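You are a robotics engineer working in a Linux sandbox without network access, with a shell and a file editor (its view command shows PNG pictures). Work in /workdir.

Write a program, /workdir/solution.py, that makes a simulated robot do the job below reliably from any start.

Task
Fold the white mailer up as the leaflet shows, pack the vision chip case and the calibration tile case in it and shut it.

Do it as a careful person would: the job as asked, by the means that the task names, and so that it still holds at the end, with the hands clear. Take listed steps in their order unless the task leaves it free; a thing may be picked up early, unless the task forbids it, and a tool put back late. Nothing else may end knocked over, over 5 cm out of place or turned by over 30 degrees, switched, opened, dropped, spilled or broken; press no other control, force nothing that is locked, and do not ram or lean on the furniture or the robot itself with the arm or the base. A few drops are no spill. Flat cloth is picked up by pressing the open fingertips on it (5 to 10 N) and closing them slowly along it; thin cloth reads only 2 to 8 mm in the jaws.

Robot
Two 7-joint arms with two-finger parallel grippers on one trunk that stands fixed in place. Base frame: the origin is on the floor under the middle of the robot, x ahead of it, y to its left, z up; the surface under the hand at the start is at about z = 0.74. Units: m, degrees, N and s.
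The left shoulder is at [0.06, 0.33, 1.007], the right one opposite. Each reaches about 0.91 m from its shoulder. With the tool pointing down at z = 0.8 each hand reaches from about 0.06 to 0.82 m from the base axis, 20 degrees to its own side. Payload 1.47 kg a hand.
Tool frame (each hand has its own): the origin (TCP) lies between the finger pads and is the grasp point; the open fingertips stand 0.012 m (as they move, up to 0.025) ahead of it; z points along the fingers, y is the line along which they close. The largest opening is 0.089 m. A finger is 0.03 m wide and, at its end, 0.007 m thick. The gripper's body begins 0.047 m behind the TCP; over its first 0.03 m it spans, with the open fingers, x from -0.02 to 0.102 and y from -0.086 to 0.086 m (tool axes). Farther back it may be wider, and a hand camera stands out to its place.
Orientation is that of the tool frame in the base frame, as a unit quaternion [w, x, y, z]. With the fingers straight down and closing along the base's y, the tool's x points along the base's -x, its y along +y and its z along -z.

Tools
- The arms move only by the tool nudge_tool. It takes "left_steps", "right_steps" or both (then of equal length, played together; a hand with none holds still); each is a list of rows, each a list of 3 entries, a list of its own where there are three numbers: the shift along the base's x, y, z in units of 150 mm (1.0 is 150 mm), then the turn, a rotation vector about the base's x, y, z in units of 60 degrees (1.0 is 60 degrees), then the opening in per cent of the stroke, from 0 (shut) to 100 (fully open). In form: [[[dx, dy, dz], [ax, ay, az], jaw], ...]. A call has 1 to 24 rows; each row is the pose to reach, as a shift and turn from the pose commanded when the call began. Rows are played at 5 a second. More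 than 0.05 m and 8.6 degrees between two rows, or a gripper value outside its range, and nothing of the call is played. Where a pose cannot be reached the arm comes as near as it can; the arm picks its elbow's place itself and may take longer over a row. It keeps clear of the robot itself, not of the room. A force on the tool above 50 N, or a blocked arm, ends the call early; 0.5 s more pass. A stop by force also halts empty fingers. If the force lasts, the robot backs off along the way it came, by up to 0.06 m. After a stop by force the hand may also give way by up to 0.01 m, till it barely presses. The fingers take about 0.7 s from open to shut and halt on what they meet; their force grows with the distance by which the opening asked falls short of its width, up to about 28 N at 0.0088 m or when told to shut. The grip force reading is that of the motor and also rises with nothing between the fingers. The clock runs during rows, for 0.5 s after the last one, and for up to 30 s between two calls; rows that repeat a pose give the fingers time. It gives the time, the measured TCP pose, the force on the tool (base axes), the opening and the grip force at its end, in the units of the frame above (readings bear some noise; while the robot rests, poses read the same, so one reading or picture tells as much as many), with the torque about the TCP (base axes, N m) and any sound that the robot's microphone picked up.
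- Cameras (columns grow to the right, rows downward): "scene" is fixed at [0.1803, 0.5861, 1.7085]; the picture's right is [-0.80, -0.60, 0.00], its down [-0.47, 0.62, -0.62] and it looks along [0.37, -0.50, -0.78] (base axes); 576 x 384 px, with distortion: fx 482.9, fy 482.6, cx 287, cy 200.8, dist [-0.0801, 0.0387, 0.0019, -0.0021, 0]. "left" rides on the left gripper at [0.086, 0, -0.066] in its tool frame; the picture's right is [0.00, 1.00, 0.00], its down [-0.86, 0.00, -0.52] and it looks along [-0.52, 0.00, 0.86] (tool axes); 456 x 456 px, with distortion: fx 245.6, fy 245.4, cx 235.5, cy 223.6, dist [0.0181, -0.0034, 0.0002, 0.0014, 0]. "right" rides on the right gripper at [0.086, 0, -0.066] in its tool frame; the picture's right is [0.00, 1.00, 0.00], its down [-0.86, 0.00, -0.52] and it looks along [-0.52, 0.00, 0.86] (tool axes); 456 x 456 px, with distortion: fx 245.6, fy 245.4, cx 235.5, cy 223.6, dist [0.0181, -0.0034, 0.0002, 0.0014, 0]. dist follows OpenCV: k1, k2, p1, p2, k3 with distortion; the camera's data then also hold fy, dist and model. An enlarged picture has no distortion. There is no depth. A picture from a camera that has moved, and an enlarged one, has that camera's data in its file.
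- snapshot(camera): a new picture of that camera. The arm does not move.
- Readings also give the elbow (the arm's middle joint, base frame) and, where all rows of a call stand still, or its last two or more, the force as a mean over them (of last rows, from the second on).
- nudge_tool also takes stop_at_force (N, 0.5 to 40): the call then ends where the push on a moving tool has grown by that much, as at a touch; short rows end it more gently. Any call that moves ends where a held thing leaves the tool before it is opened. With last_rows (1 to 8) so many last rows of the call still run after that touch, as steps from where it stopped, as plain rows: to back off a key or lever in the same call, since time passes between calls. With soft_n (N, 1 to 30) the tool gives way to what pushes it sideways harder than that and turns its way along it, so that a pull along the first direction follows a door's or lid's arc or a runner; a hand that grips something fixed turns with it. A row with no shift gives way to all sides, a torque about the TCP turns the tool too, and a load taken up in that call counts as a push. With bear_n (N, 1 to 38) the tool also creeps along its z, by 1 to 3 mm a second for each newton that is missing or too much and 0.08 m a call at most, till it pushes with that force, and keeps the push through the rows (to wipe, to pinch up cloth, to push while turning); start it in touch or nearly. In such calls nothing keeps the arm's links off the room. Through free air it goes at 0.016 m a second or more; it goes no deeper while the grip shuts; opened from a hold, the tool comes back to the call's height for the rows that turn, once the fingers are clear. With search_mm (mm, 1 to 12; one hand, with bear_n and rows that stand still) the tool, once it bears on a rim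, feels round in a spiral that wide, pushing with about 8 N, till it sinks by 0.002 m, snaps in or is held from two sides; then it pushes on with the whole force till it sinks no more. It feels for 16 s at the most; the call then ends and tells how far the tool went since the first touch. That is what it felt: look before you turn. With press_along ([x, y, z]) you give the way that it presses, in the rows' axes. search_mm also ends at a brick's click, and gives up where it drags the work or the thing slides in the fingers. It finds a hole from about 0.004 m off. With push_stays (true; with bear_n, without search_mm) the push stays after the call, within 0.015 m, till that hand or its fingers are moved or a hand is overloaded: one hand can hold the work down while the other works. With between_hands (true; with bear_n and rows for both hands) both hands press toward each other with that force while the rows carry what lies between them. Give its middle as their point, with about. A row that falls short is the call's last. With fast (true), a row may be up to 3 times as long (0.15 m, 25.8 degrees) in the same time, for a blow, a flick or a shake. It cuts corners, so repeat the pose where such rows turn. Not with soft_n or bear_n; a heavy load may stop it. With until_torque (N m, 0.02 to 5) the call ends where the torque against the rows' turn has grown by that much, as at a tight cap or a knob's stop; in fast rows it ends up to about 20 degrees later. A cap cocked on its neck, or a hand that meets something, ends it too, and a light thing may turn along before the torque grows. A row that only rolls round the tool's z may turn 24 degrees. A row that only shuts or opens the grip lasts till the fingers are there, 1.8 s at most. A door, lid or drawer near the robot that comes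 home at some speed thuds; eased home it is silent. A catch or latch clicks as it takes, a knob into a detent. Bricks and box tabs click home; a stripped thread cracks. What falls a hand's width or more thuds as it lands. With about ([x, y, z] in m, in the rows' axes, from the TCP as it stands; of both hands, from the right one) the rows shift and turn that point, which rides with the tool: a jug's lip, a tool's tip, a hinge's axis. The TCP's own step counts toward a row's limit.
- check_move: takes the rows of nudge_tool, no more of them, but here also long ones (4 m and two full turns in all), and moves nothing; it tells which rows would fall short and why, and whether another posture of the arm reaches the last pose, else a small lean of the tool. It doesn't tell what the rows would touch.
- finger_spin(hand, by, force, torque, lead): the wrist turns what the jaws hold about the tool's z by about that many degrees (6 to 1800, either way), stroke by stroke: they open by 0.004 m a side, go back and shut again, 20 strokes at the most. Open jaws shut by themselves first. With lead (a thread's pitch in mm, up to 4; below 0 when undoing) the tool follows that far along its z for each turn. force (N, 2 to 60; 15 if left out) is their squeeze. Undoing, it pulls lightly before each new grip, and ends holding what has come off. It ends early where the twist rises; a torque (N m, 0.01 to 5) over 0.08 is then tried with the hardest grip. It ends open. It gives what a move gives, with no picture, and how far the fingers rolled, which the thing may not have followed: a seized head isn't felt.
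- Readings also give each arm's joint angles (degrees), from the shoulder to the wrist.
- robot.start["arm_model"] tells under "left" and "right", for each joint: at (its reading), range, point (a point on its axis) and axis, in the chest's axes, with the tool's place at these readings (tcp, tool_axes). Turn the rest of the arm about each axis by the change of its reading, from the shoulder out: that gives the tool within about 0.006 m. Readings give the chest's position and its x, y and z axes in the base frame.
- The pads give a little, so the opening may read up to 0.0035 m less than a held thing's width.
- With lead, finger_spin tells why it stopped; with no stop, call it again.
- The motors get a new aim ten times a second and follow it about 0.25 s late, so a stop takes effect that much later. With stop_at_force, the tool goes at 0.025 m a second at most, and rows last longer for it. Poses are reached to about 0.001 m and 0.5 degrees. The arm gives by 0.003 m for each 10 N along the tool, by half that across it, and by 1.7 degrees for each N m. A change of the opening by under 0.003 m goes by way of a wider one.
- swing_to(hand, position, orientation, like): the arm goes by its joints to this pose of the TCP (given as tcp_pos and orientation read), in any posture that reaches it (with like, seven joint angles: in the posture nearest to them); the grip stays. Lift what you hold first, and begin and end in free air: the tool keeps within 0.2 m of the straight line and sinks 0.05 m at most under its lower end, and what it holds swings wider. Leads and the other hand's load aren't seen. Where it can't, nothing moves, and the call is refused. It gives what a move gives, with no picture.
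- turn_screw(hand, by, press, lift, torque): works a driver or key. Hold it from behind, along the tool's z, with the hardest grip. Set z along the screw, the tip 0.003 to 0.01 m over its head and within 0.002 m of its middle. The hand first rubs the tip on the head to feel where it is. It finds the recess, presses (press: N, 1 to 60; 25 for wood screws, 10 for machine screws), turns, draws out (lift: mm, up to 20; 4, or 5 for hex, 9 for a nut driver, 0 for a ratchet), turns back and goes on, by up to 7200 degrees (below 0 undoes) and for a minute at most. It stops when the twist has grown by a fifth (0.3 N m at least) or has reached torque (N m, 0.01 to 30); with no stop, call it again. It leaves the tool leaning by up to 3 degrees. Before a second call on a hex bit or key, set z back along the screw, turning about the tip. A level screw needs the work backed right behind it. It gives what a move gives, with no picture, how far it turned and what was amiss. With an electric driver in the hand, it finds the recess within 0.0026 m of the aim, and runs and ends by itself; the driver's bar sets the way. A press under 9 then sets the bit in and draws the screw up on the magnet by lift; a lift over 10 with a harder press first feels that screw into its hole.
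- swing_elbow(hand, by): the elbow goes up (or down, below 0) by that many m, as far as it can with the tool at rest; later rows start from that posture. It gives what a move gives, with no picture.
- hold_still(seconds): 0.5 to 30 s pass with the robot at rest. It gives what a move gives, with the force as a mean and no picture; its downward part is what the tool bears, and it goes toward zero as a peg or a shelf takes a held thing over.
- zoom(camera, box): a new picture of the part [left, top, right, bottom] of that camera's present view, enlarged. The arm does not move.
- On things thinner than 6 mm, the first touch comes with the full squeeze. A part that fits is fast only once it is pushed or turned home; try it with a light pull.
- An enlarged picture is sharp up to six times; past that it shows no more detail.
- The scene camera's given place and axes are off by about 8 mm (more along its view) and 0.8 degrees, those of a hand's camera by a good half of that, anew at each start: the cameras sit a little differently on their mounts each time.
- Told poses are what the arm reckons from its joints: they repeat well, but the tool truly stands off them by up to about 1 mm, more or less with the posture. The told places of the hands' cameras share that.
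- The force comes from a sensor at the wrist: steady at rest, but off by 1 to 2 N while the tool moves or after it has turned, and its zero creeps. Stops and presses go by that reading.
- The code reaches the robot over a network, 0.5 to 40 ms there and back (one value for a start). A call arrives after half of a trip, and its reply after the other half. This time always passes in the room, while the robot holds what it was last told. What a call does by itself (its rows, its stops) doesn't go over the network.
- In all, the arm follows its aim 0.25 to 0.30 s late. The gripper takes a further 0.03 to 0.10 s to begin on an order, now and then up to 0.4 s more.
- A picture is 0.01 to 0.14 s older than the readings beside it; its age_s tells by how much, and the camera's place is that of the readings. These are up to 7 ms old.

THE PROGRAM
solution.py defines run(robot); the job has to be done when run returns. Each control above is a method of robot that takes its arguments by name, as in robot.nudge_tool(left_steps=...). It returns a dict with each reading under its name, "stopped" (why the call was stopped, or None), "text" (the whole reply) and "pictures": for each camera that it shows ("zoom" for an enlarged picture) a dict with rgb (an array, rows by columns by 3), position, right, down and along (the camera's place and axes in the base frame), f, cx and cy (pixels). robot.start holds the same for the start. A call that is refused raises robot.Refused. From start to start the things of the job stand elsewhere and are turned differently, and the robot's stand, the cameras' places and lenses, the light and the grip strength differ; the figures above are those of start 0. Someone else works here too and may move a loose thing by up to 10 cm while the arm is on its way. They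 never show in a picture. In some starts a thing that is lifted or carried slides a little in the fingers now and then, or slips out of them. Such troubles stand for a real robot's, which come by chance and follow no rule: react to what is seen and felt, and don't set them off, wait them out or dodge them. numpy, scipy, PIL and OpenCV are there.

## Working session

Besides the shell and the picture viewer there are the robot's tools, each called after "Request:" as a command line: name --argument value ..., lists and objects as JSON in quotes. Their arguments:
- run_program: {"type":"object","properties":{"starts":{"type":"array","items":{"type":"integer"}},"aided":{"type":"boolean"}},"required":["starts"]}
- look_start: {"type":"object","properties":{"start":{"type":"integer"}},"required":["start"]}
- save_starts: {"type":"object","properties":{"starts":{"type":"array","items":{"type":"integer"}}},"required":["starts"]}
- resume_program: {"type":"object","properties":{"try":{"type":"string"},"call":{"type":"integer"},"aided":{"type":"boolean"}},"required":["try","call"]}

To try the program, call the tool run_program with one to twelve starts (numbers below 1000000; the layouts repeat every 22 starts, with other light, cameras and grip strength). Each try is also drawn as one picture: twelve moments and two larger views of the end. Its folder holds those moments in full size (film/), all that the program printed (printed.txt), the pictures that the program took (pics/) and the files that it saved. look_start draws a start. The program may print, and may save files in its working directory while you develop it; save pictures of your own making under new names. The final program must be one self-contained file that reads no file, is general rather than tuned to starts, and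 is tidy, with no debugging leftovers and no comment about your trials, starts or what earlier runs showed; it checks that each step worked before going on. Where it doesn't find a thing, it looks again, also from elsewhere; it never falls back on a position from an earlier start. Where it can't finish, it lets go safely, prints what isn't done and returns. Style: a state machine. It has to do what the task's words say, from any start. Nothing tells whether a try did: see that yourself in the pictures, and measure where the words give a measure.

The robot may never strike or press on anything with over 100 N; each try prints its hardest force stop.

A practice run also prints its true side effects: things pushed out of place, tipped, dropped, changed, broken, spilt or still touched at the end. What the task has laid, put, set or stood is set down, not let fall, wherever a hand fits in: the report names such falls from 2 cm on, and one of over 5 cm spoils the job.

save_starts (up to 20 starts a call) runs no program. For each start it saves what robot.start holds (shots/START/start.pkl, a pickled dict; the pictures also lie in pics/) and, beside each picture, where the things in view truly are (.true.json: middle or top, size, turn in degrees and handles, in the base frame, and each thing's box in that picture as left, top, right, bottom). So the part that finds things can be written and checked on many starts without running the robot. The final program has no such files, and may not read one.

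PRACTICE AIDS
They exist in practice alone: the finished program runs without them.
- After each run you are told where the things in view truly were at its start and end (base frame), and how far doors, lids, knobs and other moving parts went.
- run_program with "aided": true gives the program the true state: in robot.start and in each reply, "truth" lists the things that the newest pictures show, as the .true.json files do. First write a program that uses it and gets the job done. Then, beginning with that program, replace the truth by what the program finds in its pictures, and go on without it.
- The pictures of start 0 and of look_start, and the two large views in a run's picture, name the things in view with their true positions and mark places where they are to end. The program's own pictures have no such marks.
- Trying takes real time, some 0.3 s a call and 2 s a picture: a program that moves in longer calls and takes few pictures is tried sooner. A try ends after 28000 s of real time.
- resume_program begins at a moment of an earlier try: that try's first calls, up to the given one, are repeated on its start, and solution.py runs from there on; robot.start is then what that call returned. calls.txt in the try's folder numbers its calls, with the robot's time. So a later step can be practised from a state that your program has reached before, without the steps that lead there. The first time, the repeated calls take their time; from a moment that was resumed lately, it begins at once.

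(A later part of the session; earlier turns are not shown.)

```bash
cd /workdir && cat dev/p4_pack.py dev/p5_job.py dev/dbg.py
```

```text
# ---------------------------------------------------------------- the cases

class Packer:
    """Picks up and sets down the cases, each with the hand on its own side."""

    GRIP_Z = 5.5

    def __init__(self, arms, eyes):
        self.arms, self.eyes = arms, eyes
        self.held = None

    def around(self, case, frame, jaw=STROKE):
        heading = case.side * 70 + wrap(frame.yaw - case.side * 70, 180)
        return tip_pose(frame.origin + (0, 0, self.GRIP_Z), down(heading), jaw)

    def pick(self, case, frame):
        arms, side, width = self.arms, case.side, case.size[1]
        for _ in range(6):
            if reach_of(side, frame.origin) > REACH:
                draw_near(arms, side, frame.origin + (12, 0, case.size[2]))
            else:
                pose = self.around(case, frame)
                arms.go(side, lifted(pose, 90), lifted(pose, 20))
                blocked = arms.go(side, pose, touch=5)
                now = None if blocked else find_case(self.eyes.state, self.eyes.view(side), case); show_case(case, now)
                if now and now.near(frame, 15, 15, period=180):
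                    grip = self.around(case, now, width)._replace(jaw=0)
                    arms.go(side, self.around(case, now), grip, grip, grip); show('grip')
                    if abs(arms.measured(side).jaw - width) < 5:
                        self.held = case
                        return
                opened = arms.aim[side]._replace(jaw=STROKE)
                arms.go(side, opened, lifted(opened, 90))
            frame = self.eyes.case(case)
        raise Trouble(f"the {case.name} could not be picked up")

    def set_down(self, depth):
        """Lowers the held case until it stands, and lets go of it."""
        arms, case = self.arms, self.held
        self.held = None
        if arms.measured(case.side).jaw > case.size[2] / 2:
            arms.go(case.side, lifted(arms.aim[case.side], -depth), touch=4, carrying=True); show('down')
            opened = arms.measured(case.side)._replace(jaw=case.size[1] + 7)
            arms.go(case.side, opened, opened, opened, lifted(opened, 20), lifted(opened, 95)); show('off')

    def put_aside(self, case, frame, spot):
        self.pick(case, frame)
        low = lifted(self.arms.aim[case.side], 9)
        self.arms.go(case.side, low, low._replace(p=vec(*spot, low.p[2])), step=25, carrying=True)
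        self.set_down(13)

    def pack(self, case, frame, box):
        arms, side = self.arms, case.side

        def carried(x, y, height, camera=270):
            return box.pose(side, (x, y, self.GRIP_Z + height), down(camera), case.size[1])._replace(jaw=0)

        self.pick(case, frame)
        x, y, _ = box.local(arms.aim[side].p)
        low = lifted(arms.aim[side], 12)
        wide = low._replace(p=carried(max(275, abs(x)), y, 12).p)
        arms.go(side, low, wide, carried(275, -15, 12), carried(215, -15, 12), carried(195, -15, 80),
                carried(35, -15, 80), carried(35, 3, 74), carrying=True); show('over')
        self.set_down(76)
        arms.go(side, box.pose(side, (215, -30, 130), down(260)))


# ---------------------------------------------------------------- the job

FOLDING_Y, SHUTTING_Y = 20.0, 150.0  # the lid is worked on farther left, where the right forearm has room
Stage = namedtuple("Stage", "name act done creases")


class Job:
    """A state machine: it stays in a stage until a look at the result shows that the stage is done."""

    TRIES = 2

    def __init__(self, robot):
        self.troubles = (Trouble, robot.Refused)
        self.arms = Arms(robot)
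        self.eyes = Eyes(self.arms)
        self.folder = Folder(self.arms)
        self.packer = Packer(self.arms, self.eyes)
        self.has_room = False
        self.latched = set()

    def stages(self):
        def folding(name, act, least, **loose):
            creases = {**loose, **{crease: likely for crease, (likely, _) in least.items()}}
            return Stage(name, act, lambda: all(self.angle(crease) > low for crease, (_, low) in least.items()), creases)

        def ears(side):
            return folding(f"fold the {HAND[side]} ears in", lambda: self.fold_ears(side),
                           {f"{HAND[side]} {end} ear": (86, 45) for end in ("front", "back")}, back=72, front=90)

        def wall_up(side):
            return folding(f"raise the {HAND[side]} side wall", lambda: self.raise_side_wall(side),
                           {f"{HAND[side]} outer": (48, 36)}, back=78)

        def wall_in(side):
            return Stage(f"roll the {HAND[side]} inner wall in", lambda: self.roll_side_wall(side),
                         lambda: side in self.latched and self.angle(f"{HAND[side]} outer") > 75,
                         {"back": 84, f"{HAND[side]} outer": 90})

        def wing(side):
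            return folding(f"fold the {HAND[side]} lid wing", lambda: self.fold_wing(side),
                           {f"{HAND[side]} wing": (90, 80)}, back=88, lid=0)

        def packing(case):
            return Stage(f"pack the {case.name}", lambda: self.pack(case), lambda: self.is_packed(case), {"back": 84})

        return [
            Stage("find the mailer", self.survey, lambda: bool(self.eyes.state), None),
            Stage("move the cases out of the way", self.make_room, lambda: self.has_room, None),
            folding("raise the back wall", self.raise_back_wall, {"back": (72, 58)}),
            folding("raise the front wall", self.raise_front_wall, {"front": (90, 78)}, back=72),
            ears(LEFT), ears(RIGHT), wall_up(RIGHT), wall_in(RIGHT), wall_up(LEFT), wall_in(LEFT),
            *map(packing, CASES),
            folding("fold the tuck flap", self.fold_tuck, {"tuck": (59, 35)}, back=86),
            wing(LEFT), wing(RIGHT),
            folding("shut the lid", self.shut, {"tuck": (88, 70), "lid": (90, 84)}),
        ]

    def run(self):
        stages, tries = self.stages(), 0
        while stages and tries < self.TRIES:
            stage = stages[0]; log('==', stage.name)
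            if not self.attempt(stage.act):
                self.attempt(self.back_off)
            if stage.creases is not None and self.attempt(lambda: self.look(stage.creases)) and stage.done() \
                    or stage.creases is None and stage.done():
                stages, tries = stages[1:], 0
            else:
                tries += 1
        self.attempt(lambda: self.arms.move({side: [lookout(side, 500, 330)] for side in HAND}))
        if stages:
            print("Not done: " + "; ".join(stage.name for stage in stages) + ".")
        else:
            print("The mailer is folded, packed and shut.")

    def attempt(self, action):
        try:
            action()
            self.folder.let_go()
        except self.troubles as trouble:
            print(f"Trouble: {trouble}"); log('TROUBLE', trouble)
            return False
        return True

    def back_off(self):
        if self.packer.held:
            self.packer.set_down(100)
        self.folder.retreat()

    def angle(self, crease):
        return self.eyes.state.get(crease, 0.0)

    def look(self, creases):
        """Measures the mailer from above, with the other hand and from its new place if need be."""
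        arms, eyes, folder = self.arms, self.eyes, self.folder
        for side in (LEFT, RIGHT, LEFT):
            box = folder.box
            eyes.state.update(x=box.x, y=box.y, yaw=box.yaw)
            x, y, _ = box.world(MIDDLE)
            above = Frame(min(x - 50, 580), y, -90).pose(side, (0, -86, 285), rx(22) @ down(90))
            before = arms.aim[side]
            found = eyes.mailer(eyes.view(side, above), creases)
            folder.box = frame_of(eyes.state)
            if found and folder.box.near(box, 40, 25):
                return arms.go(side, before)
            arms.move({hand: [lookout(hand)] for hand in HAND})
        raise Trouble("the mailer is not to be seen")

    def place(self, y):
        """Where the mailer is worked on once its front wall is up."""
        return Frame(max(self.eyes.state["edge"] + 88, 490), y, -90)

    def hold(self, side, y):
        self.arms.move({hand: [self.folder.aside(hand)] for hand in HAND})
        self.folder.hold_front(side, self.place(y))

    def survey(self):
        self.folder.ready()
        self.eyes.survey()
        self.folder.box = frame_of(self.eyes.state); show_fit(None, self.eyes.state, None, ['edge'])

    def make_room(self):
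        edge = self.eyes.state["edge"]
        for case in CASES:
            out = -case.side
            needed = min(max(out * self.folder.box.world(MIDDLE)[1] + 295, out * FOLDING_Y + 335), 420)
            frame = self.eyes.case(case); show_case(case, frame)
            if out * frame.y < needed:
                self.packer.put_aside(case, frame, (min(edge + 200, 620), out * (needed + 20)))
                if out * self.eyes.case(case).y < needed:
                    raise Trouble(f"the {case.name} is still in the way")
        self.has_room = True

    def lay_out(self, creases):
        """Brings the blank to the table's edge, with its front wall jutting out toward the robot."""
        edge = self.eyes.state["edge"]
        goal = Frame(edge + 75, FOLDING_Y, -90)
        for _ in range(8):
            box = self.folder.box
            if box.near(goal, 30, 3) and abs(box.x - goal.x) < 6:
                return
            stroke = plan_stroke(box, goal, edge)
            if stroke:
                slide_blank(self.arms, *stroke)
                self.folder.box = stroke[1][-1]
            else:
                draw_near(self.arms, LEFT if box.y > 0 else RIGHT, box.world(MIDDLE) + (0, 0, CARD))
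            self.arms.move({side: [lookout(side, 520, 300, 200)] for side in HAND})
            self.look(creases)
        raise Trouble("the blank does not come to lie at the table's edge")

    def raise_back_wall(self):
        self.lay_out({})
        self.folder.back_wall(120 - (self.folder.box.x - self.eyes.state["edge"]), self.angle("back"))

    def raise_front_wall(self):
        self.lay_out({"back": 72})
        self.folder.front_wall()
        self.folder.let_go()
        self.look({"back": 72, "front": 90})
        self.hold(RIGHT, FOLDING_Y)

    def fold_ears(self, side):
        self.hold(-side, FOLDING_Y)
        for end in (-1, 1):
            self.folder.ear(side, end)

    def raise_side_wall(self, side):
        self.hold(-side, FOLDING_Y)
        self.folder.start_side_wall(side)

    def roll_side_wall(self, side):
        if self.latched:
            self.hold(-side, FOLDING_Y)
        else:
            self.folder.hold_lid(-side, self.angle("back"))
        self.arms.heard = ""
        self.eyes.state.update({"front": 90, f"{HAND[side]} top": 87, f"{HAND[side]} inner": 93})
        self.folder.side_wall(side)
        if "click" in self.arms.heard:
            self.latched.add(side)

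    def is_packed(self, case):
        """Whether the latest look shows the case on the mailer's floor, clear of where the lid's flaps go."""
        frame = find_case(self.eyes.state, self.eyes.latest, case); show_case(case, frame)
        if not frame:
            return False
        corners = self.folder.box.local(case_solids({"size": case.size, **vars(frame)})[0])
        return abs(corners[:, 0]).max() < 87 and -51 < corners[:, 1].min() and corners[:, 1].max() < 62

    def pack(self, case):
        self.packer.pack(case, self.eyes.case(case), self.folder.box)
        self.arms.go(case.side, *[self.folder.aside(case.side, camera) for camera in (180, 90, 0)])

    def fold_tuck(self):
        self.hold(RIGHT, SHUTTING_Y)
        self.folder.tuck(LEFT, self.angle("tuck"))

    def fold_wing(self, side):
        self.hold(-side, SHUTTING_Y)
        self.folder.wing(side)

    def shut(self):
        self.folder.back_up(RIGHT)
        self.folder.shut(LEFT)


def run(robot):
    Job(robot).run()

# ---- development only
import io,re,time,pickle
np.set_printoptions(precision=1,suppress=True,linewidth=250)
TRUTH={}; LOG=[None]; CUR={}
SHORT={'front wall':'front','back wall':'back','lid':'lid','tuck flap':'tuck'}
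for s_ in ('left','right'):
    for k_,v_ in {'front ear':'front ear','back ear':'back ear','outer':'outer wall','top':'wall top','inner':'inner wall','wing':'lid wing'}.items(): SHORT[f'{s_} {v_}']=f'{s_} {k_}'
def log(*a):
    s=io.StringIO(); print(*a,file=s); t=re.sub(' +',' ',s.getvalue()).replace('[ ','[').replace(' ]',']').replace("'",'').replace('. ',' ').replace('.]',']').replace('w-1 ',' ').replace('w0 ',' ').replace('F[0 0 0]','').replace('array','')
    if LOG[0]: print(t,end='')
    else: open('log.txt','a').write(t)
def note(r):
    for t in r.get('truth') or []:
        n=t['name'].replace('white mailer ',''); TRUTH[SHORT.get(n,n)]=dict(t,at=r.get('clock',CUR.get('clock')))
    CUR['clock']=r.get('clock',CUR.get('clock'))
_take=Arms.take
def take(self,r):
    _take(self,r); note(r)
    e=[l for l in r['text'].split('\n') if l and not l.startswith(('clock','left_','right_','chest','left joints','right joints','stops so','hardest')) and 'as much as was asked' not in l and 'mean' not in l]
    for h in ('left','right'):
        j=r[h+'_joint angles']
        if abs(j[6])>155 or abs(j[5])<18 or abs(j[2])>120 or r.get(h+'_elbow',[0,0])[1]<-.42: log('  j',h,np.round(j),r.get(h+'_elbow'))
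    if e: log('  !',r['clock'],[x[:150] for x in e])
Arms.take=take
def true_frame():
    m=TRUTH['white mailer']; return Frame(m['centre'][0]*1000,m['centre'][1]*1000,m['yaw'])
def show(tag='',*keys):
    A=CUR['arms']
    if 'white mailer' not in TRUTH:
        F=CUR['job'].folder.box; log(tag,A.reply['clock'],*[f"{HAND[s][0]}{F.local(A.tip(s)).round()}w{A.measured(s).jaw:.0f} F{(A.force(s)@F.R).round(1)}" for s in HAND]); return
    F=true_frame(); m=TRUTH['white mailer']
    last=CUR.setdefault('last',{}); ch={n for n,t in TRUTH.items() if 'now' in t and abs(t['now']-last.get(n,0))>1.5}; last.update({n:TRUTH[n]['now'] for n in ch})
    ang=' '.join((''.join(w[0] for w in n.split()) if ' ' in n else n)+f"={t['now']:.0f}"+('?' if t['at']!=CUR['clock'] else '') for n,t in sorted(TRUTH.items()) if 'now' in t and (n in ch or tag=='all') and (not keys or any(k in n for k in keys)))
    log(tag,A.reply['clock'],*[f"{HAND[s][0]}{F.local(A.tip(s)).round()}w{A.measured(s).jaw:.0f} F{(A.force(s)@F.R).round(1)}" for s in HAND],f"@{F.x:.0f},{F.y:.0f},{F.yaw:.0f}"+(f" tilt{m['tilt']}" if m['tilt'] else '')+('?' if m['at']!=CUR['clock'] else ''),ang)

_init=Arms.__init__
def init(self,robot):
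    if 'arm_model' not in robot.start: robot.start['arm_model']=ARM0
    _init(self,robot)
Arms.__init__=init
ARM0={'left': {'at': [75.02, -35.18, -57.19, 127.81, -30.04, 75.21, -148.35], 'range': [[-175.0, 175.0], [-116.0, 118.0], [-175.0, 175.0], [-3.0, 181.0], [-175.0, 175.0], [-95.0, 178.0], [-175.0, 175.0]], 'point': [[0.06, 0.33, 0.0], [0.06, 0.33, 0.0], [0.0164, 0.4931, 0.2395], [0.065, 0.482, 0.2559], [0.3818, 0.3322, 0.2336], [0.3818, 0.3322, 0.2336], [0.4466, 0.2923, 0.1367]], 'axis': [[0.0, 0.0, -1.0], [0.966, 0.2585, 0.0], [0.1489, -0.5565, -0.8174], [0.3459, 0.8037, -0.4842], [-0.8232, 0.5076, 0.2545], [0.5248, 0.8512, 0.0], [-0.0007, 0.0004, 1.0]], 'slides': [False, False, False, False, False, False, False], 'tcp': [0.4467, 0.2922, -0.0131], 'tool_axes': [[-1.0, 0.0001, -0.0007], [0.0001, 1.0, -0.0004], [0.0007, -0.0004, -1.0]]}, 'right': {'at': [85.57, -22.54, -50.52, 114.08, -17.48, 81.11, -139.8], 'range': [[-175.0, 175.0], [-116.0, 118.0], [-175.0, 175.0], [-3.0, 181.0], [-175.0, 175.0], [-95.0, 178.0], [-175.0, 175.0]], 'point': [[0.06, -0.33, 0.0], [0.06, -0.33, 0.0], [0.0513, -0.442, 0.2706], [0.0941, -0.4144, 0.2834], [0.3767, -0.2069, 0.3036], [0.3767, -0.2069, 0.3036], [0.4349, -0.158, 0.2066]], 'axis': [[0.0, 0.0, 1.0], [-0.997, 0.0772, 0.0], [-0.0296, -0.3822, 0.9236], [-0.5789, 0.7598, 0.2959], [0.756, 0.6361, -0.1543], [-0.6439, 0.7651, -0.001], [0.0008, -0.0007, -1.0]], 'slides': [False, False, False, False, False, False, False], 'tcp': [0.4351, -0.1581, 0.0568], 'tool_axes': [[-1.0, 0.0019, -0.0008], [0.0019, 1.0, -0.0007], [0.0008, -0.0007, -1.0]]}}

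def show_fit(view,state,outline,creases):
    CUR['n']=CUR.get('n',0)+1; ab=lambda n:''.join(w[0] for w in n.split()) if ' ' in n else n
    if view and not LOG[0]: pickle.dump({'pic':CUR['pic'],'side':view.side,'jaw':CUR['jaw'],'state':state,'creases':creases,'truth':dict(TRUTH)},open(f"look{CUR['n']:02}.pkl",'wb'))
    T='white mailer' in TRUTH and true_frame()
    log(f" look{CUR['n']}",CUR['clock'],vec(*[state[k] for k in PLACE]),*(['err',vec(state['x']-T.x,state['y']-T.y,wrap(state['yaw']-T.yaw))] if T else []),'mis%.3f'%outline.misfit(state) if outline else '',
        *[f"{ab(n)}={state[n]:.0f}"+(f"/{TRUTH[n]['now']:.0f}" if n in TRUTH else '') for n in creases])
def show_case(case,frame):
    CUR['n']=CUR.get('n',0)+1; t=TRUTH.get(case.name)
    if not LOG[0]: pickle.dump({'pic':CUR['pic'],'side':CUR['side'],'jaw':CUR['jaw'],'state':CUR['job'].eyes.state,'case':case.name,'truth':dict(TRUTH)},open(f"case{CUR['n']:02}.pkl",'wb'))
    log(f" case{CUR['n']}",case.colour,'mis%.2f'%CUR['misfit'],*([vec(frame.x,frame.y,frame.yaw)] if frame else []),*(['err',vec(frame.x-t['centre'][0]*1000,frame.y-t['centre'][1]*1000,wrap(frame.yaw-t['yaw'],180))] if frame and t else []))
_view=View.__init__
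def view_init(self,side,picture,jaw): CUR.update(pic=picture,jaw=jaw,side=side); _view(self,side,picture,jaw)
View.__init__=view_init
class Spy:
    def __init__(s,r): s.r=r
    def __getattr__(s,k): return getattr(s.r,k)
    def snapshot(s,**k): r=s.r.snapshot(**k); note(r); return r
def make_job(robot):
    j=CUR['job']=Job(Spy(robot)); CUR['arms']=j.arms; note(robot.start); return j
def run(robot):
    make_job(robot).run(); show('all')
```

```bash
cd /workdir && ls runs/033_start15 runs/033_start18 && sed -n 1,45p runs/033_start15/log.txt | cut -c1-220
```

```text
runs/033_start15:
calls.txt
case02.pkl
case03.pkl
case04.pkl
case05.pkl
case17.pkl
case19.pkl
case20.pkl
case22.pkl
case24.pkl
film
film.png
log.txt
look06.pkl
look07.pkl
look08.pkl
look09.pkl
look10.pkl
look11.pkl
look12.pkl
look13.pkl
look14.pkl
look15.pkl
look16.pkl
look18.pkl
look21.pkl
look23.pkl
pics
printed.txt
solution.py

runs/033_start18:
calls.txt
case02.pkl
case03.pkl
case04.pkl
case05.pkl
case06.pkl
case07.pkl
film
film.png
log.txt
look08.pkl
look09.pkl
look10.pkl
look11.pkl
look12.pkl
look13.pkl
look14.pkl
look15.pkl
pics
printed.txt
solution.py
== find the mailer
 look1 46.5 [440.6 16.2 -93] err [0.6 -1.8 0] edge=317
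== move the cases out of the way
 case2 blue mis0.02 [692.6 211.3 52.3] err [-0.4 -0.7 1.3]
 case3 blue mis0.04 [695 214.8 51.3] err [2 2.8 0.3]
grip 65.4 l[-210 244 5]w48 F[0.1 -0.1 -0.4] r[372 129 320] F[-0.3 -2.6 3.5] @440,18,-93 
down 69.6 l[-361 59 3]w48 F[0 -0.5 0.6] r[372 129 320] F[-0.1 -2.7 3.6] @440,18,-93 
off 71.5 l[-360 59 99]w55 F[-0.1 -0.2 -0.1] r[372 129 320] F[-0.2 -2.5 3.7] @440,18,-93 
 case4 black mis0.05 [659.4 -231.9 54.2] err [1.4 -1.9 1.2]
 case5 black mis0.10 [657.3 -233.7 52.9] err [-0.7 -3.7 -0.1]
grip 90.5 l[-347 92 320] F[0.2 -0.4 0] r[240 230 5]w52 F[-0 0.1 0.1] @440,18,-93 
down 94.0 l[-347 92 320] F[0.3 -0.6 0.2] r[349 95 4]w52 F[0 -0.4 0.7] @440,18,-93 
off 95.8 l[-347 92 320] F[0 -0.5 0.1] r[349 95 100]w59 F[0.1 -0.2 0] @440,18,-93 
== raise the back wall
 ! 108.8 [stopped in row 1 (right hand): the force on the tool passed its limit at 50 N (the readings are from after the stop); the commanded pose is now the me]
TROUBLE a move was stopped in row 1 (right hand): the force on the tool passed its limit at 50 N (the readings are from after the stop); the commanded pose is now the measured one
 look6 130.4 [439 17.7 -93.1] err [-1 -0.3 -0.1] mis0.001 back=1/-0
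== raise the back wall
landed 142.4 l[-181 79 0] F[0 -0.2 0.9] r[181 -82 0] F[0 0 0.5] @440,18,-93 
in 144.0 l[-171 70 0] F[-4.6 3.8 2.6] r[170 -73 1] F[5 -8.4 10.7] @440,18,-93 
there 146.8 l[-170 67 -0] F[-4.7 4.1 3.2] r[171 -71 1] F[4.6 1.9 6.1] @396,21,-90 
 look7 156.9 [393.9 20.3 -89.8] err [-1.1 -0.7 0.2] mis0.000
 j left [16 -32 40 170 -17 16 30] [-0.064, 0.3301, 1.2771]
 j left [-24 -44 99 161 -46 2 38] [-0.108, 0.1961, 1.213]
 j left [-28 -48 104 161 -45 -1 40] [-0.1151, 0.1799, 1.1959]
seesaw 170.2 l[-30 -96 -2] F[-1.9 -1.4 7.8] r[83 260 40]w48 F[-2.2 -0.9 1.5] @392,20,-90 tilt12 back=-4 front=-8 lid=-2
 j left [-28 -48 104 161 -45 -1 40] [-0.115, 0.18, 1.1949]
under 171.5 l[-30 -96 -3] F[-1.8 -1 7] r[56 260 40]w48 F[-1.9 -1 1.4] @392,20,-90 tilt13 
 j left [-24 -44 99 162 -46 2 38] [-0.1079, 0.1961, 1.213]
 j left [-42 -48 102 153 -49 -5 31] [-0.0699, 0.1422, 1.1969]
 j left [-44 -51 104 153 -48 -7 33] [-0.0728, 0.131, 1.1829]
 j left [-44 -52 105 153 -47 -8 33] [-0.076, 0.127, 1.1771]
 press [0 0 -3] [-1.3 0.4 11.7]
 j left [-44 -52 105 153 -47 -8 34] [-0.0769, 0.1261, 1.176]
 press [-0.4 0.1 -6] [-1.8 1.4 18.8]
 j left [-44 -52 105 153 -47 -8 34] [-0.0769, 0.1261, 1.1753]
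 press [-0.9 0.5 -9] [-3.6 2.4 27.5]
hold 177.2 l[-9 -27 7] F[-3 -3.6 28] r[57 257 40]w48 F[-1.8 -0.5 0.4] @395,21,-90 back=6 front=1 lid=4
 j left [-44 -53 105 153 -47 -8 34] [-0.0769, 0.1261, 1.1753]
 j left [-44 -53 105 153 -46 -8 34] [-0.08, 0.1261, 1.172]
137 184.3 l[-9 -28 7] F[-3 -3.2 26.2] r[59 -100 132]w49 F[-0.3 4.9 3.1] @396,21,-90 back=133 lid=7
 j left [-44 -53 105 153 -46 -9 34] [-0.081, 0.1249, 1.1711]
 j left [-44 -52 105 153 -47 -8 34] [-0.077, 0.1261, 1.175]
rest 193.6 l[-9 -27 7] F[-2.5 -1.8 26.7] r[52 104 258]w56 F[-1.4 -0.5 0.4] @395,21,-90 back=75 lid=1
 look8 205.1 [393 20.7 -89.6] err [-1 -0.3 0.4] mis0.000 back=76/74
```

```bash
cd /workdir && cat runs/033_start18/log.txt | cut -c1-200; cat dev/loc.py; cat /tmp/v1.py
```

```text
== find the mailer
 j left [33 -7 -23 110 -3 76 -158] [0.0799, 0.341, 1.3042]
 look1 47.8 [665.8 -2.9 128.7] err [-0.2 1.1 -0.3] edge=466
== move the cases out of the way
 case2 blue mis0.02 [656.7 338.5 90.1] err [-0.3 1.5 0.1]
 case3 blue mis0.09 [656.9 333.9 89.6] err [-0.1 -3.1 -0.4]
grip 64.4 l[268 -206 6]w48 F[-0.1 -0.1 0.4] r[-204 314 320] F[-1.2 -0.1 -1.1] @666,-4,129 
down 67.2 l[323 -203 6]w48 F[-0.1 -0.3 0] r[-204 315 320] F[-1 0 -1.3] @666,-4,129 
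off 69.0 l[323 -203 101]w55 F[0 -0.1 -0.9] r[-204 314 320] F[-1 -0.2 -1.1] @666,-4,129 
 case4 black mis0.07 [826.3 -321.1 167.6] err [-0.7 2.9 0.6]
TROUBLE there was nothing under the fingers
== move the cases out of the way
 case5 blue mis0.02 [621 378.3 90.5] err [0 1.3 0.5]
 case6 black mis0.06 [740.9 -305.8 165.5] err [-0.1 3.2 0.5]
 case7 black mis0.12 [739.9 -310.1 166.1] err [-1.1 -1.1 1.1]
grip 110.7 l[356 -139 320] F[-0.1 -0.2 -0.3] r[-284 135 5]w52 F[-0.2 0.1 -0.1] @666,-4,129 
down 114.1 l[356 -139 320] F[-0.1 -0.3 -0.1] r[-239 253 5]w52 F[-0 0.3 0.2] @666,-4,129 
off 116.0 l[356 -139 320] F[0.2 -0 -0.1] r[-239 253 101]w59 F[0 0.4 0.1] @666,-4,129 
== raise the back wall
landed 125.3 l[181 -82 -0] F[0.3 -0.1 2.3] r[-113 254 0] F[0.4 1.2 3.3] @666,-4,129 
in 126.7 l[171 -67 -0] F[0.5 -1.5 2.9] r[-105 242 0] F[-0 4.2 7] @666,-4,128 
there 131.6 l[172 -67 -0] F[-0.6 -2 4.1] r[-105 240 0] F[1.7 2.8 5.4] @641,69,175 
 look8 139.6 [640.7 70.6 175.3] err [-0.3 1.6 0.3] mis0.004
landed 147.8 l[-61 -139 -0] F[0.1 0.2 1.4] r[50 305 0] F[1.5 0.5 3.9] @641,69,175 
in 149.2 l[-49 -127 -0] F[1.2 -1.4 3] r[38 296 0] F[1 2.9 5.1] @641,70,175 
there 154.1 l[-15 -130 -0] F[-1.6 0.5 3] r[19 298 0] F[3.2 0.4 5.4] @550,65,-137 
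 look9 163.4 [549.9 66.1 -137.2] err [-0.1 1.1 -0.2] mis0.003
landed 172.9 l[-182 -81 -0] F[0.1 -0.6 1.8] r[180 78 0] F[1.5 -0.6 4.2] @550,65,-137 
in 174.2 l[-170 -74 -0] F[-3.3 -3.4 2.7] r[169 73 0] F[3.7 4.2 5.1] @551,65,-138 
there 179.2 l[-170 -67 -0] F[-3.6 0.2 3.1] r[169 69 0] F[1.9 -3.1 6.5] @540,20,-90 
 look10 189.7 [541 21.5 -89.5] err [1 1.5 -0.5] mis0.002
seesaw 203.1 l[-32 -94 -3] F[-1.4 0.7 5.8] r[86 260 40]w48 F[0.1 -0.9 0.6] @538,20,-89 tilt12 back=-3 front=-7
under 204.5 l[-32 -95 -4] F[-0.6 0.5 4.7] r[58 262 39]w48 F[-0 -0.7 0.5] @538,20,-89 tilt13 lid=-2
 press [0 0 -3] [-1.8 1.7 6.5]
 press [-0.5 0.5 -6] [-2.3 2.4 11.6]
 press [-1.2 1.2 -9] [-3.3 3 16.7]
 press [-2.2 2.1 -12] [-4.3 3.4 21.8]
 press [-3.4 3.1 -15] [-3.2 2.4 25.8]
 press [-4.4 3.8 -17.1] [-3.6 2.2 28.9]
hold 212.4 l[-11 -26 6] F[-1.5 -2.5 28.7] r[58 259 40]w48 F[0.3 -0.5 -0.4] @540,20,-89 back=6 front=1 lid=4
137 220.3 l[-11 -26 6] F[-1.2 -1 27.8] r[55 -97 131]w49 F[-0.6 2.3 2.6] @540,20,-89 back=132 lid=8
rest 229.8 l[-11 -26 6] F[-1.2 -1 28.4] r[51 106 259]w56 F[0.1 -0.5 0.7] @540,20,-89 back=74 lid=1
 look11 242.1 [537.8 23.3 -89.1] err [0.8 1.3 -0.1] mis0.005 back=75/74
== raise the front wall
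 j right [-57 -35 106 153 -18 -7 -14] [0.0061, -0.1508, 1.2389]
 j right [-57 -35 106 153 -18 -7 -14] [0.005, -0.1511, 1.2393]
 j right [-57 -35 106 153 -18 -7 -14] [0.005, -0.1511, 1.2393]
 press [0 0 -3] [-1.5 1.1 4.7]
 j right [-57 -35 106 153 -18 -7 -14] [0.005, -0.1511, 1.2393]
 press [-0.4 0.3 -6] [-2 1 9.8]
 j right [-57 -35 106 153 -18 -7 -14] [0.005, -0.1511, 1.2393]
 press [-1 0.6 -9] [-3.3 0.7 13.5]
 j right [-57 -35 106 153 -18 -7 -14] [0.005, -0.1511, 1.2393]
 press [-2 0.8 -12] [-4.8 2.4 18.5]
 j right [-57 -35 106 153 -18 -7 -14] [0.005, -0.1511, 1.2393]
 press [-3.4 1.5 -14.8] [-4.8 2.5 22.9]
hold 256.5 l[-37 13 7] F[-2.4 -5 21.9] r[64 -115 41]w34 F[0.1 -0.4 0.4] @538,22,-89 
 j right [-70 -43 118 149 -18 -14 -10] [0.0312, -0.111, 1.206]
edge 258.2 l[-37 13 7] F[-2.3 -4.8 21.9] r[63 -99 -1]w34 F[0.2 -0.6 0.7] @538,22,-89 
 j right [-84 -20 122 142 -24 5 -25] [0.09, -0.198, 1.2721]
60 260.2 l[-38 12 7] F[1 0.6 18.7] r[60 -79 49]w34 F[1.6 -3.6 -2.2] @543,20,-87 back=70 front=51
 j right [-115 -23 149 128 -4 13 -49] [0.15, -0.199, 1.259]
 j right [-118 -26 152 127 -2 12 -52] [0.1601, -0.193, 1.2509]
162 267.8 l[-38 11 7] F[1.7 2.5 16.8] r[59 -11 31]w35 F[0.5 -9.5 10.7] @545,20,-86 front=145 lfe=-22 rfe=-22
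 j right [-117 -26 151 127 -2 12 -51] [0.1601, -0.1912, 1.2499]
 j right [-91 -11 128 136 -20 19 -34] [0.1031, -0.2439, 1.2891]
rest 277.1 l[-38 11 7] F[1.2 2.1 17.5] r[58 -64 95]w34 F[-0.1 -0.5 0.5] @545,20,-86 front=86 lfe=-12 rfe=-12
 look12 286.2 [543.2 22.2 -85.7] err [0.2 1.2 0.3] mis0.004 back=70/70 front=92/86
 j right [-97 -30 122 120 57 51 76] [0.1238, -0.166, 1.2469]
 j right [-100 -34 127 119 62 48 73] [0.1348, -0.149, 1.2309]
 j right [-100 -34 127 119 62 48 73] [0.1338, -0.149, 1.232]
pinch 295.9 l[-216 -12 130] F[-0.2 -0.1 -0.8] r[36 -59 31]w3 F[-0.1 0.1 -0.1] @544,21,-86 front=90
 j right [-100 -36 127 118 63 48 77] [0.135, -0.1439, 1.227]
hold 297.2 l[-216 -13 130] F[-0.1 0.1 -0.6] r[36 -59 31]w3 F[0.3 -2 9.2] @556,19,-90 back=68
 look13 303.8 [555.2 19.5 -90.1] err [0.2 1.5 -0.1] mis0.004 back=69/68 front=93/87
== fold the left ears in
 j right [-97 -31 122 119 57 50 80] [0.125, -0.1631, 1.2449]
 j right [-100 -36 126 118 63 48 77] [0.1338, -0.144, 1.227]
 j right [-100 -36 126 118 63 48 77] [0.1338, -0.144, 1.227]
pinch 314.1 l[-218 -10 130] F[-0.2 -0.2 -0.7] r[35 -59 31]w3 F[-0 -0.4 0.1] @555,17,-90 
 j right [-100 -36 126 118 64 48 77] [0.1341, -0.143, 1.227]
hold 315.1 l[-218 -11 130] F[-0.2 -0.1 -0.8] r[35 -59 31]w3 F[1.2 -2.7 9.8] @555,17,-90 
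 j right [-100 -35 127 118 63 48 77] [0.136, -0.146, 1.228]
 j right [-100 -35 127 118 63 48 77] [0.136, -0.146, 1.228]
ear30 318.4 l[-146 -56 18] F[-0.8 -1.1 -1] r[36 -59 31]w3 F[1.6 -0.8 8.9] @556,17,-91 lfe=21
 j right [-100 -35 127 118 63 47 77] [0.1351, -0.1461, 1.2282]
ear 320.8 l[-73 -36 23] F[-1.2 0.4 -1] r[36 -59 31]w3 F[1.4 -0.6 9.2] @556,17,-91 lfe=162
 j right [-100 -35 127 118 63 47 77] [0.136, -0.1461, 1.2277]
 j right [-100 -35 127 118 63 48 77] [0.136, -0.1461, 1.2277]
rest 326.7 l[-218 -16 130] F[0.1 -0.6 -0.4] r[37 -59 31]w3 F[1.7 -0.4 9.1] @556,18,-91 lfe=92
 j right [-100 -35 127 118 63 48 77] [0.136, -0.1461, 1.2277]
 j right [-100 -35 127 118 63 48 77] [0.136, -0.1461, 1.2277]
ear30 329.8 l[-146 52 19] F[-0.5 0.7 -1] r[36 -59 31]w3 F[1.5 -2.3 10.1] @555,18,-90 back=77 lbe=33
 j left [11 27 12 121 95 16 55] [0.234, 0.285, 1.2439]
 j right [-100 -35 127 118 63 48 77] [0.136, -0.1461, 1.2277]
ear 332.2 l[-73 32 23] F[-1 -0.7 -0.6] r[36 -60 31]w3 F[0.9 -0.7 7.9] @556,18,-90 back=66 lbe=142
 j left [11 27 12 121 95 16 55] [0.2339, 0.2848, 1.245]
 j right [-100 -35 127 118 63 48 77] [0.136, -0.1461, 1.2277]
 j right [-100 -35 127 118 63 48 77] [0.136, -0.1461, 1.2277]
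rest 338.2 l[-217 -12 130] F[0.1 -0.1 -0.5] r[36 -60 30]w3 F[0.9 -1 8.6] @556,18,-90 lbe=80
 look14 344.6 [555.8 19.8 -90.6] err [0.8 1.8 -0.6] mis0.004 back=67/66 front=93/87 lfe=5/92 lbe=92/80
== fold the left ears in
 j right [-97 -30 123 119 57 50 80] [0.126, -0.164, 1.245]
 j right [-100 -35 127 118 63 48 77] [0.135, -0.1449, 1.228]
 j right [-100 -35 127 118 63 48 77] [0.135, -0.1449, 1.228]
pinch 354.5 l[-218 -7 130] F[0.2 -0.1 -0.8] r[34 -59 32]w3 F[-0.1 -0.1 -0.2] @555,17,-90 tilt1 
 j right [-100 -36 127 118 63 48 77] [0.136, -0.1439, 1.227]
hold 355.5 l[-218 -11 130] F[-0.2 -0.4 -0.7] r[35 -59 30]w3 F[1.7 -3.1 9.9] @555,17,-90 
 j right [-100 -36 127 118 64 48 76] [0.1351, -0.144, 1.2271]
 j right [-100 -36 127 118 64 48 76] [0.1351, -0.144, 1.2271]
ear30 358.8 l[-146 -53 18] F[-0.3 -0.7 -0.9] r[36 -60 30]w3 F[-0.3 -0.5 8.4] @556,18,-90 
 j right [-100 -36 127 118 64 48 76] [0.1351, -0.144, 1.2271]
ear 361.2 l[-73 -34 23] F[-0.9 0.1 -0.6] r[36 -60 30]w3 F[-0.3 -0.8 8.6] @556,18,-90 back=68 lbe=89 lfe=159
 j right [-100 -36 127 118 64 48 76] [0.135, -0.145, 1.2269]
 j right [-100 -36 127 118 64 48 76] [0.1349, -0.1441, 1.2269]
rest 367.1 l[-217 -12 130] F[0.3 -0.7 -0.7] r[36 -60 30]w3 F[0.1 -0.3 8.2] @556,18,-90 lbe=80 lfe=93
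 j right [-100 -36 127 118 64 48 76] [0.1349, -0.1441, 1.2269]
 j right [-100 -36 127 118 64 48 76] [0.1349, -0.1441, 1.2269]
ear30 371.0 l[-145 51 19] F[-0.1 -0.7 -1.2] r[36 -60 30]w3 F[0.4 -0.2 7.9] @556,18,-90 
 j left [14 27 9 121 96 18 55] [0.2311, 0.28, 1.2449]
 j right [-100 -36 127 118 64 48 76] [0.1349, -0.1441, 1.2269]
ear 374.1 l[-74 32 23] F[-0.2 -1.4 -0.5] r[36 -60 30]w3 F[0.2 -0.7 8.4] @556,18,-90 back=65 lbe=142
 j left [14 27 9 121 96 18 55] [0.2311, 0.28, 1.2449]
 j right [-100 -36 127 118 64 48 76] [0.1352, -0.1451, 1.2271]
 j right [-100 -36 127 118 64 48 76] [0.135, -0.144, 1.2271]
rest 380.3 l[-218 -12 130] F[-0.1 -0.5 -0.9] r[36 -60 30]w3 F[0.2 -0.5 8.3] @556,18,-90 
 look15 386.8 [555.7 18.9 -90.3] err [0.7 1.9 -0.3] mis0.004 back=65/65 front=93/87 lfe=4/93 lbe=95/83
all 392.6 l[-314 -55 320] F[0.3 -0.3 -0.8] r[347 -55 320] F[0.7 -0.1 -0.1] @555,17,-90 back=65? front=87? lbe=83 lfe=93 li=-0 lo=0 lt=-0 lw=0 lid=0? rbe=0 rfe=-12 ri=-0 ro=0? rt=0 rw=0 tuck=0
import sys; sys.path.insert(0,'/workdir/dev')
import sim as SIM, mujoco
for f_ in ('p0_base.py','p1_see.py','p2_fold.py','p3_slide.py','p4_pack.py','p5_job.py','dbg.py'): exec(compile(open('/workdir/dev/'+f_).read(),f_,'exec'))
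LOG[0]=1
def begin(every=.5,**k):
    global T0
    T0=time.time(); r=SIM.Sim(**k); A=Arms(r); CUR['arms']=A; note(r.start); f=Folder(A); f.box=true_frame(); f.ready(); r.every=every; r.span={h:[] for h in r.span}; return r,A,f
def end(r,n=12):
    log('hits',r.hits,'real',round(time.time()-T0)); log({h:(np.min(v,0).round(),np.max(v,0).round()) for h,v in r.span.items()})
    if r.frames: r.film(n)
def overlay(view,rgb,state,solids,known=None):
    lens=np.diag([*view.focal,1.]); lens[:2,2]=view.centre
    im=cv2.resize(cv2.undistort(rgb['rgb'],lens,vec(*rgb['dist'])),None,fx=2,fy=2,interpolation=cv2.INTER_CUBIC)
    k=cv2.resize(np.uint8(view.open if known is None else known>.5),None,fx=2,fy=2); im[k==0]=im[k==0]*[.6,.8,.6]
    for s in solids: cv2.polylines(im,[cv2.convexHull(np.int32((view.project(state,s)*2+.5)*16))],True,(255,0,0),1,cv2.LINE_AA,4)
    return im
def sheet(ims,cols,w):
    ims=[cv2.resize(i,(w,w*i.shape[0]//i.shape[1]),interpolation=cv2.INTER_AREA) for i in ims]; ims+=[ims[0]*0]*(-len(ims)%cols)
    cv2.imwrite('/workdir/view/a.png',np.vstack([np.hstack(ims[i:i+cols]) for i in range(0,len(ims),cols)])[...,::-1])
exec(open('/workdir/dev/loc.py').read())
import glob
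ims=[]
for d in sorted(glob.glob('/workdir/runs/03[12]*')):
    D={(t,s):pickle.load(open(f'{d}/{t}_{HAND[s]}.pkl','rb')) for t in 'abc' for s in HAND}
    V={k:View(k[1],v['pic'],v['jaw']) for k,v in D.items()}; TRUTH.update(D['c',1]['truth']); T=true_frame()
    t=time.time(); S={}; A=[V['a',s] for s in HAND]; B=[V[t_,s] for t_ in 'bc' for s in HAND]
    S['edge']=e0=table_edge(S,A); S=find_blank(S,B[:2]); t1=time.time()
    err=lambda S:vec(S['x']-T.x,S['y']-T.y,wrap(S['yaw']-T.yaw))
    e1=err(S); O=mailer_outline(S,B+A); m0=O.misfit(S); S=O.fit(S,PLACE+MOUNT[-1]+MOUNT[1],[(4,1.5),(2,1.2)]); S['edge']=table_edge(S,A); t2=time.time()
    log(d[-7:],'edge',e0,S['edge'],[table_edge(S,[v]) for v in A],e1,err(S),'misfit %.3f %.3f'%(m0,O.misfit(S)),[vec(*[S[k] for k in MOUNT[s]]) for s in HAND],'t %.1f %.1f'%(t1-t,t2-t1))
    log('  single',[err(mailer_outline(S,[v]).fit(S,PLACE)) for v in A+B])
    for c in CASES:
        t=TRUTH[c.name]; o=[]
        for k,v in V.items():
            f=find_case(S,v,c); o.append(f"{k[0]}{k[1]}:{CUR['misfit']:.2f}"+(' m%.2f'%CUR['marks'] if f else '')+(str(vec(f.x-t['centre'][0]*1000,f.y-t['centre'][1]*1000,wrap(f.yaw-t['yaw'],180))) if f else ''))
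        log('  ',c.colour,*o)
    ims+=[overlay(v,D[k]['pic'],S,mailer_solids(S),kn) for k,(v,_,kn) in zip([('b',-1),('c',1)],O.sights[1][::3])]
sheet(ims[:6],3,500)
```

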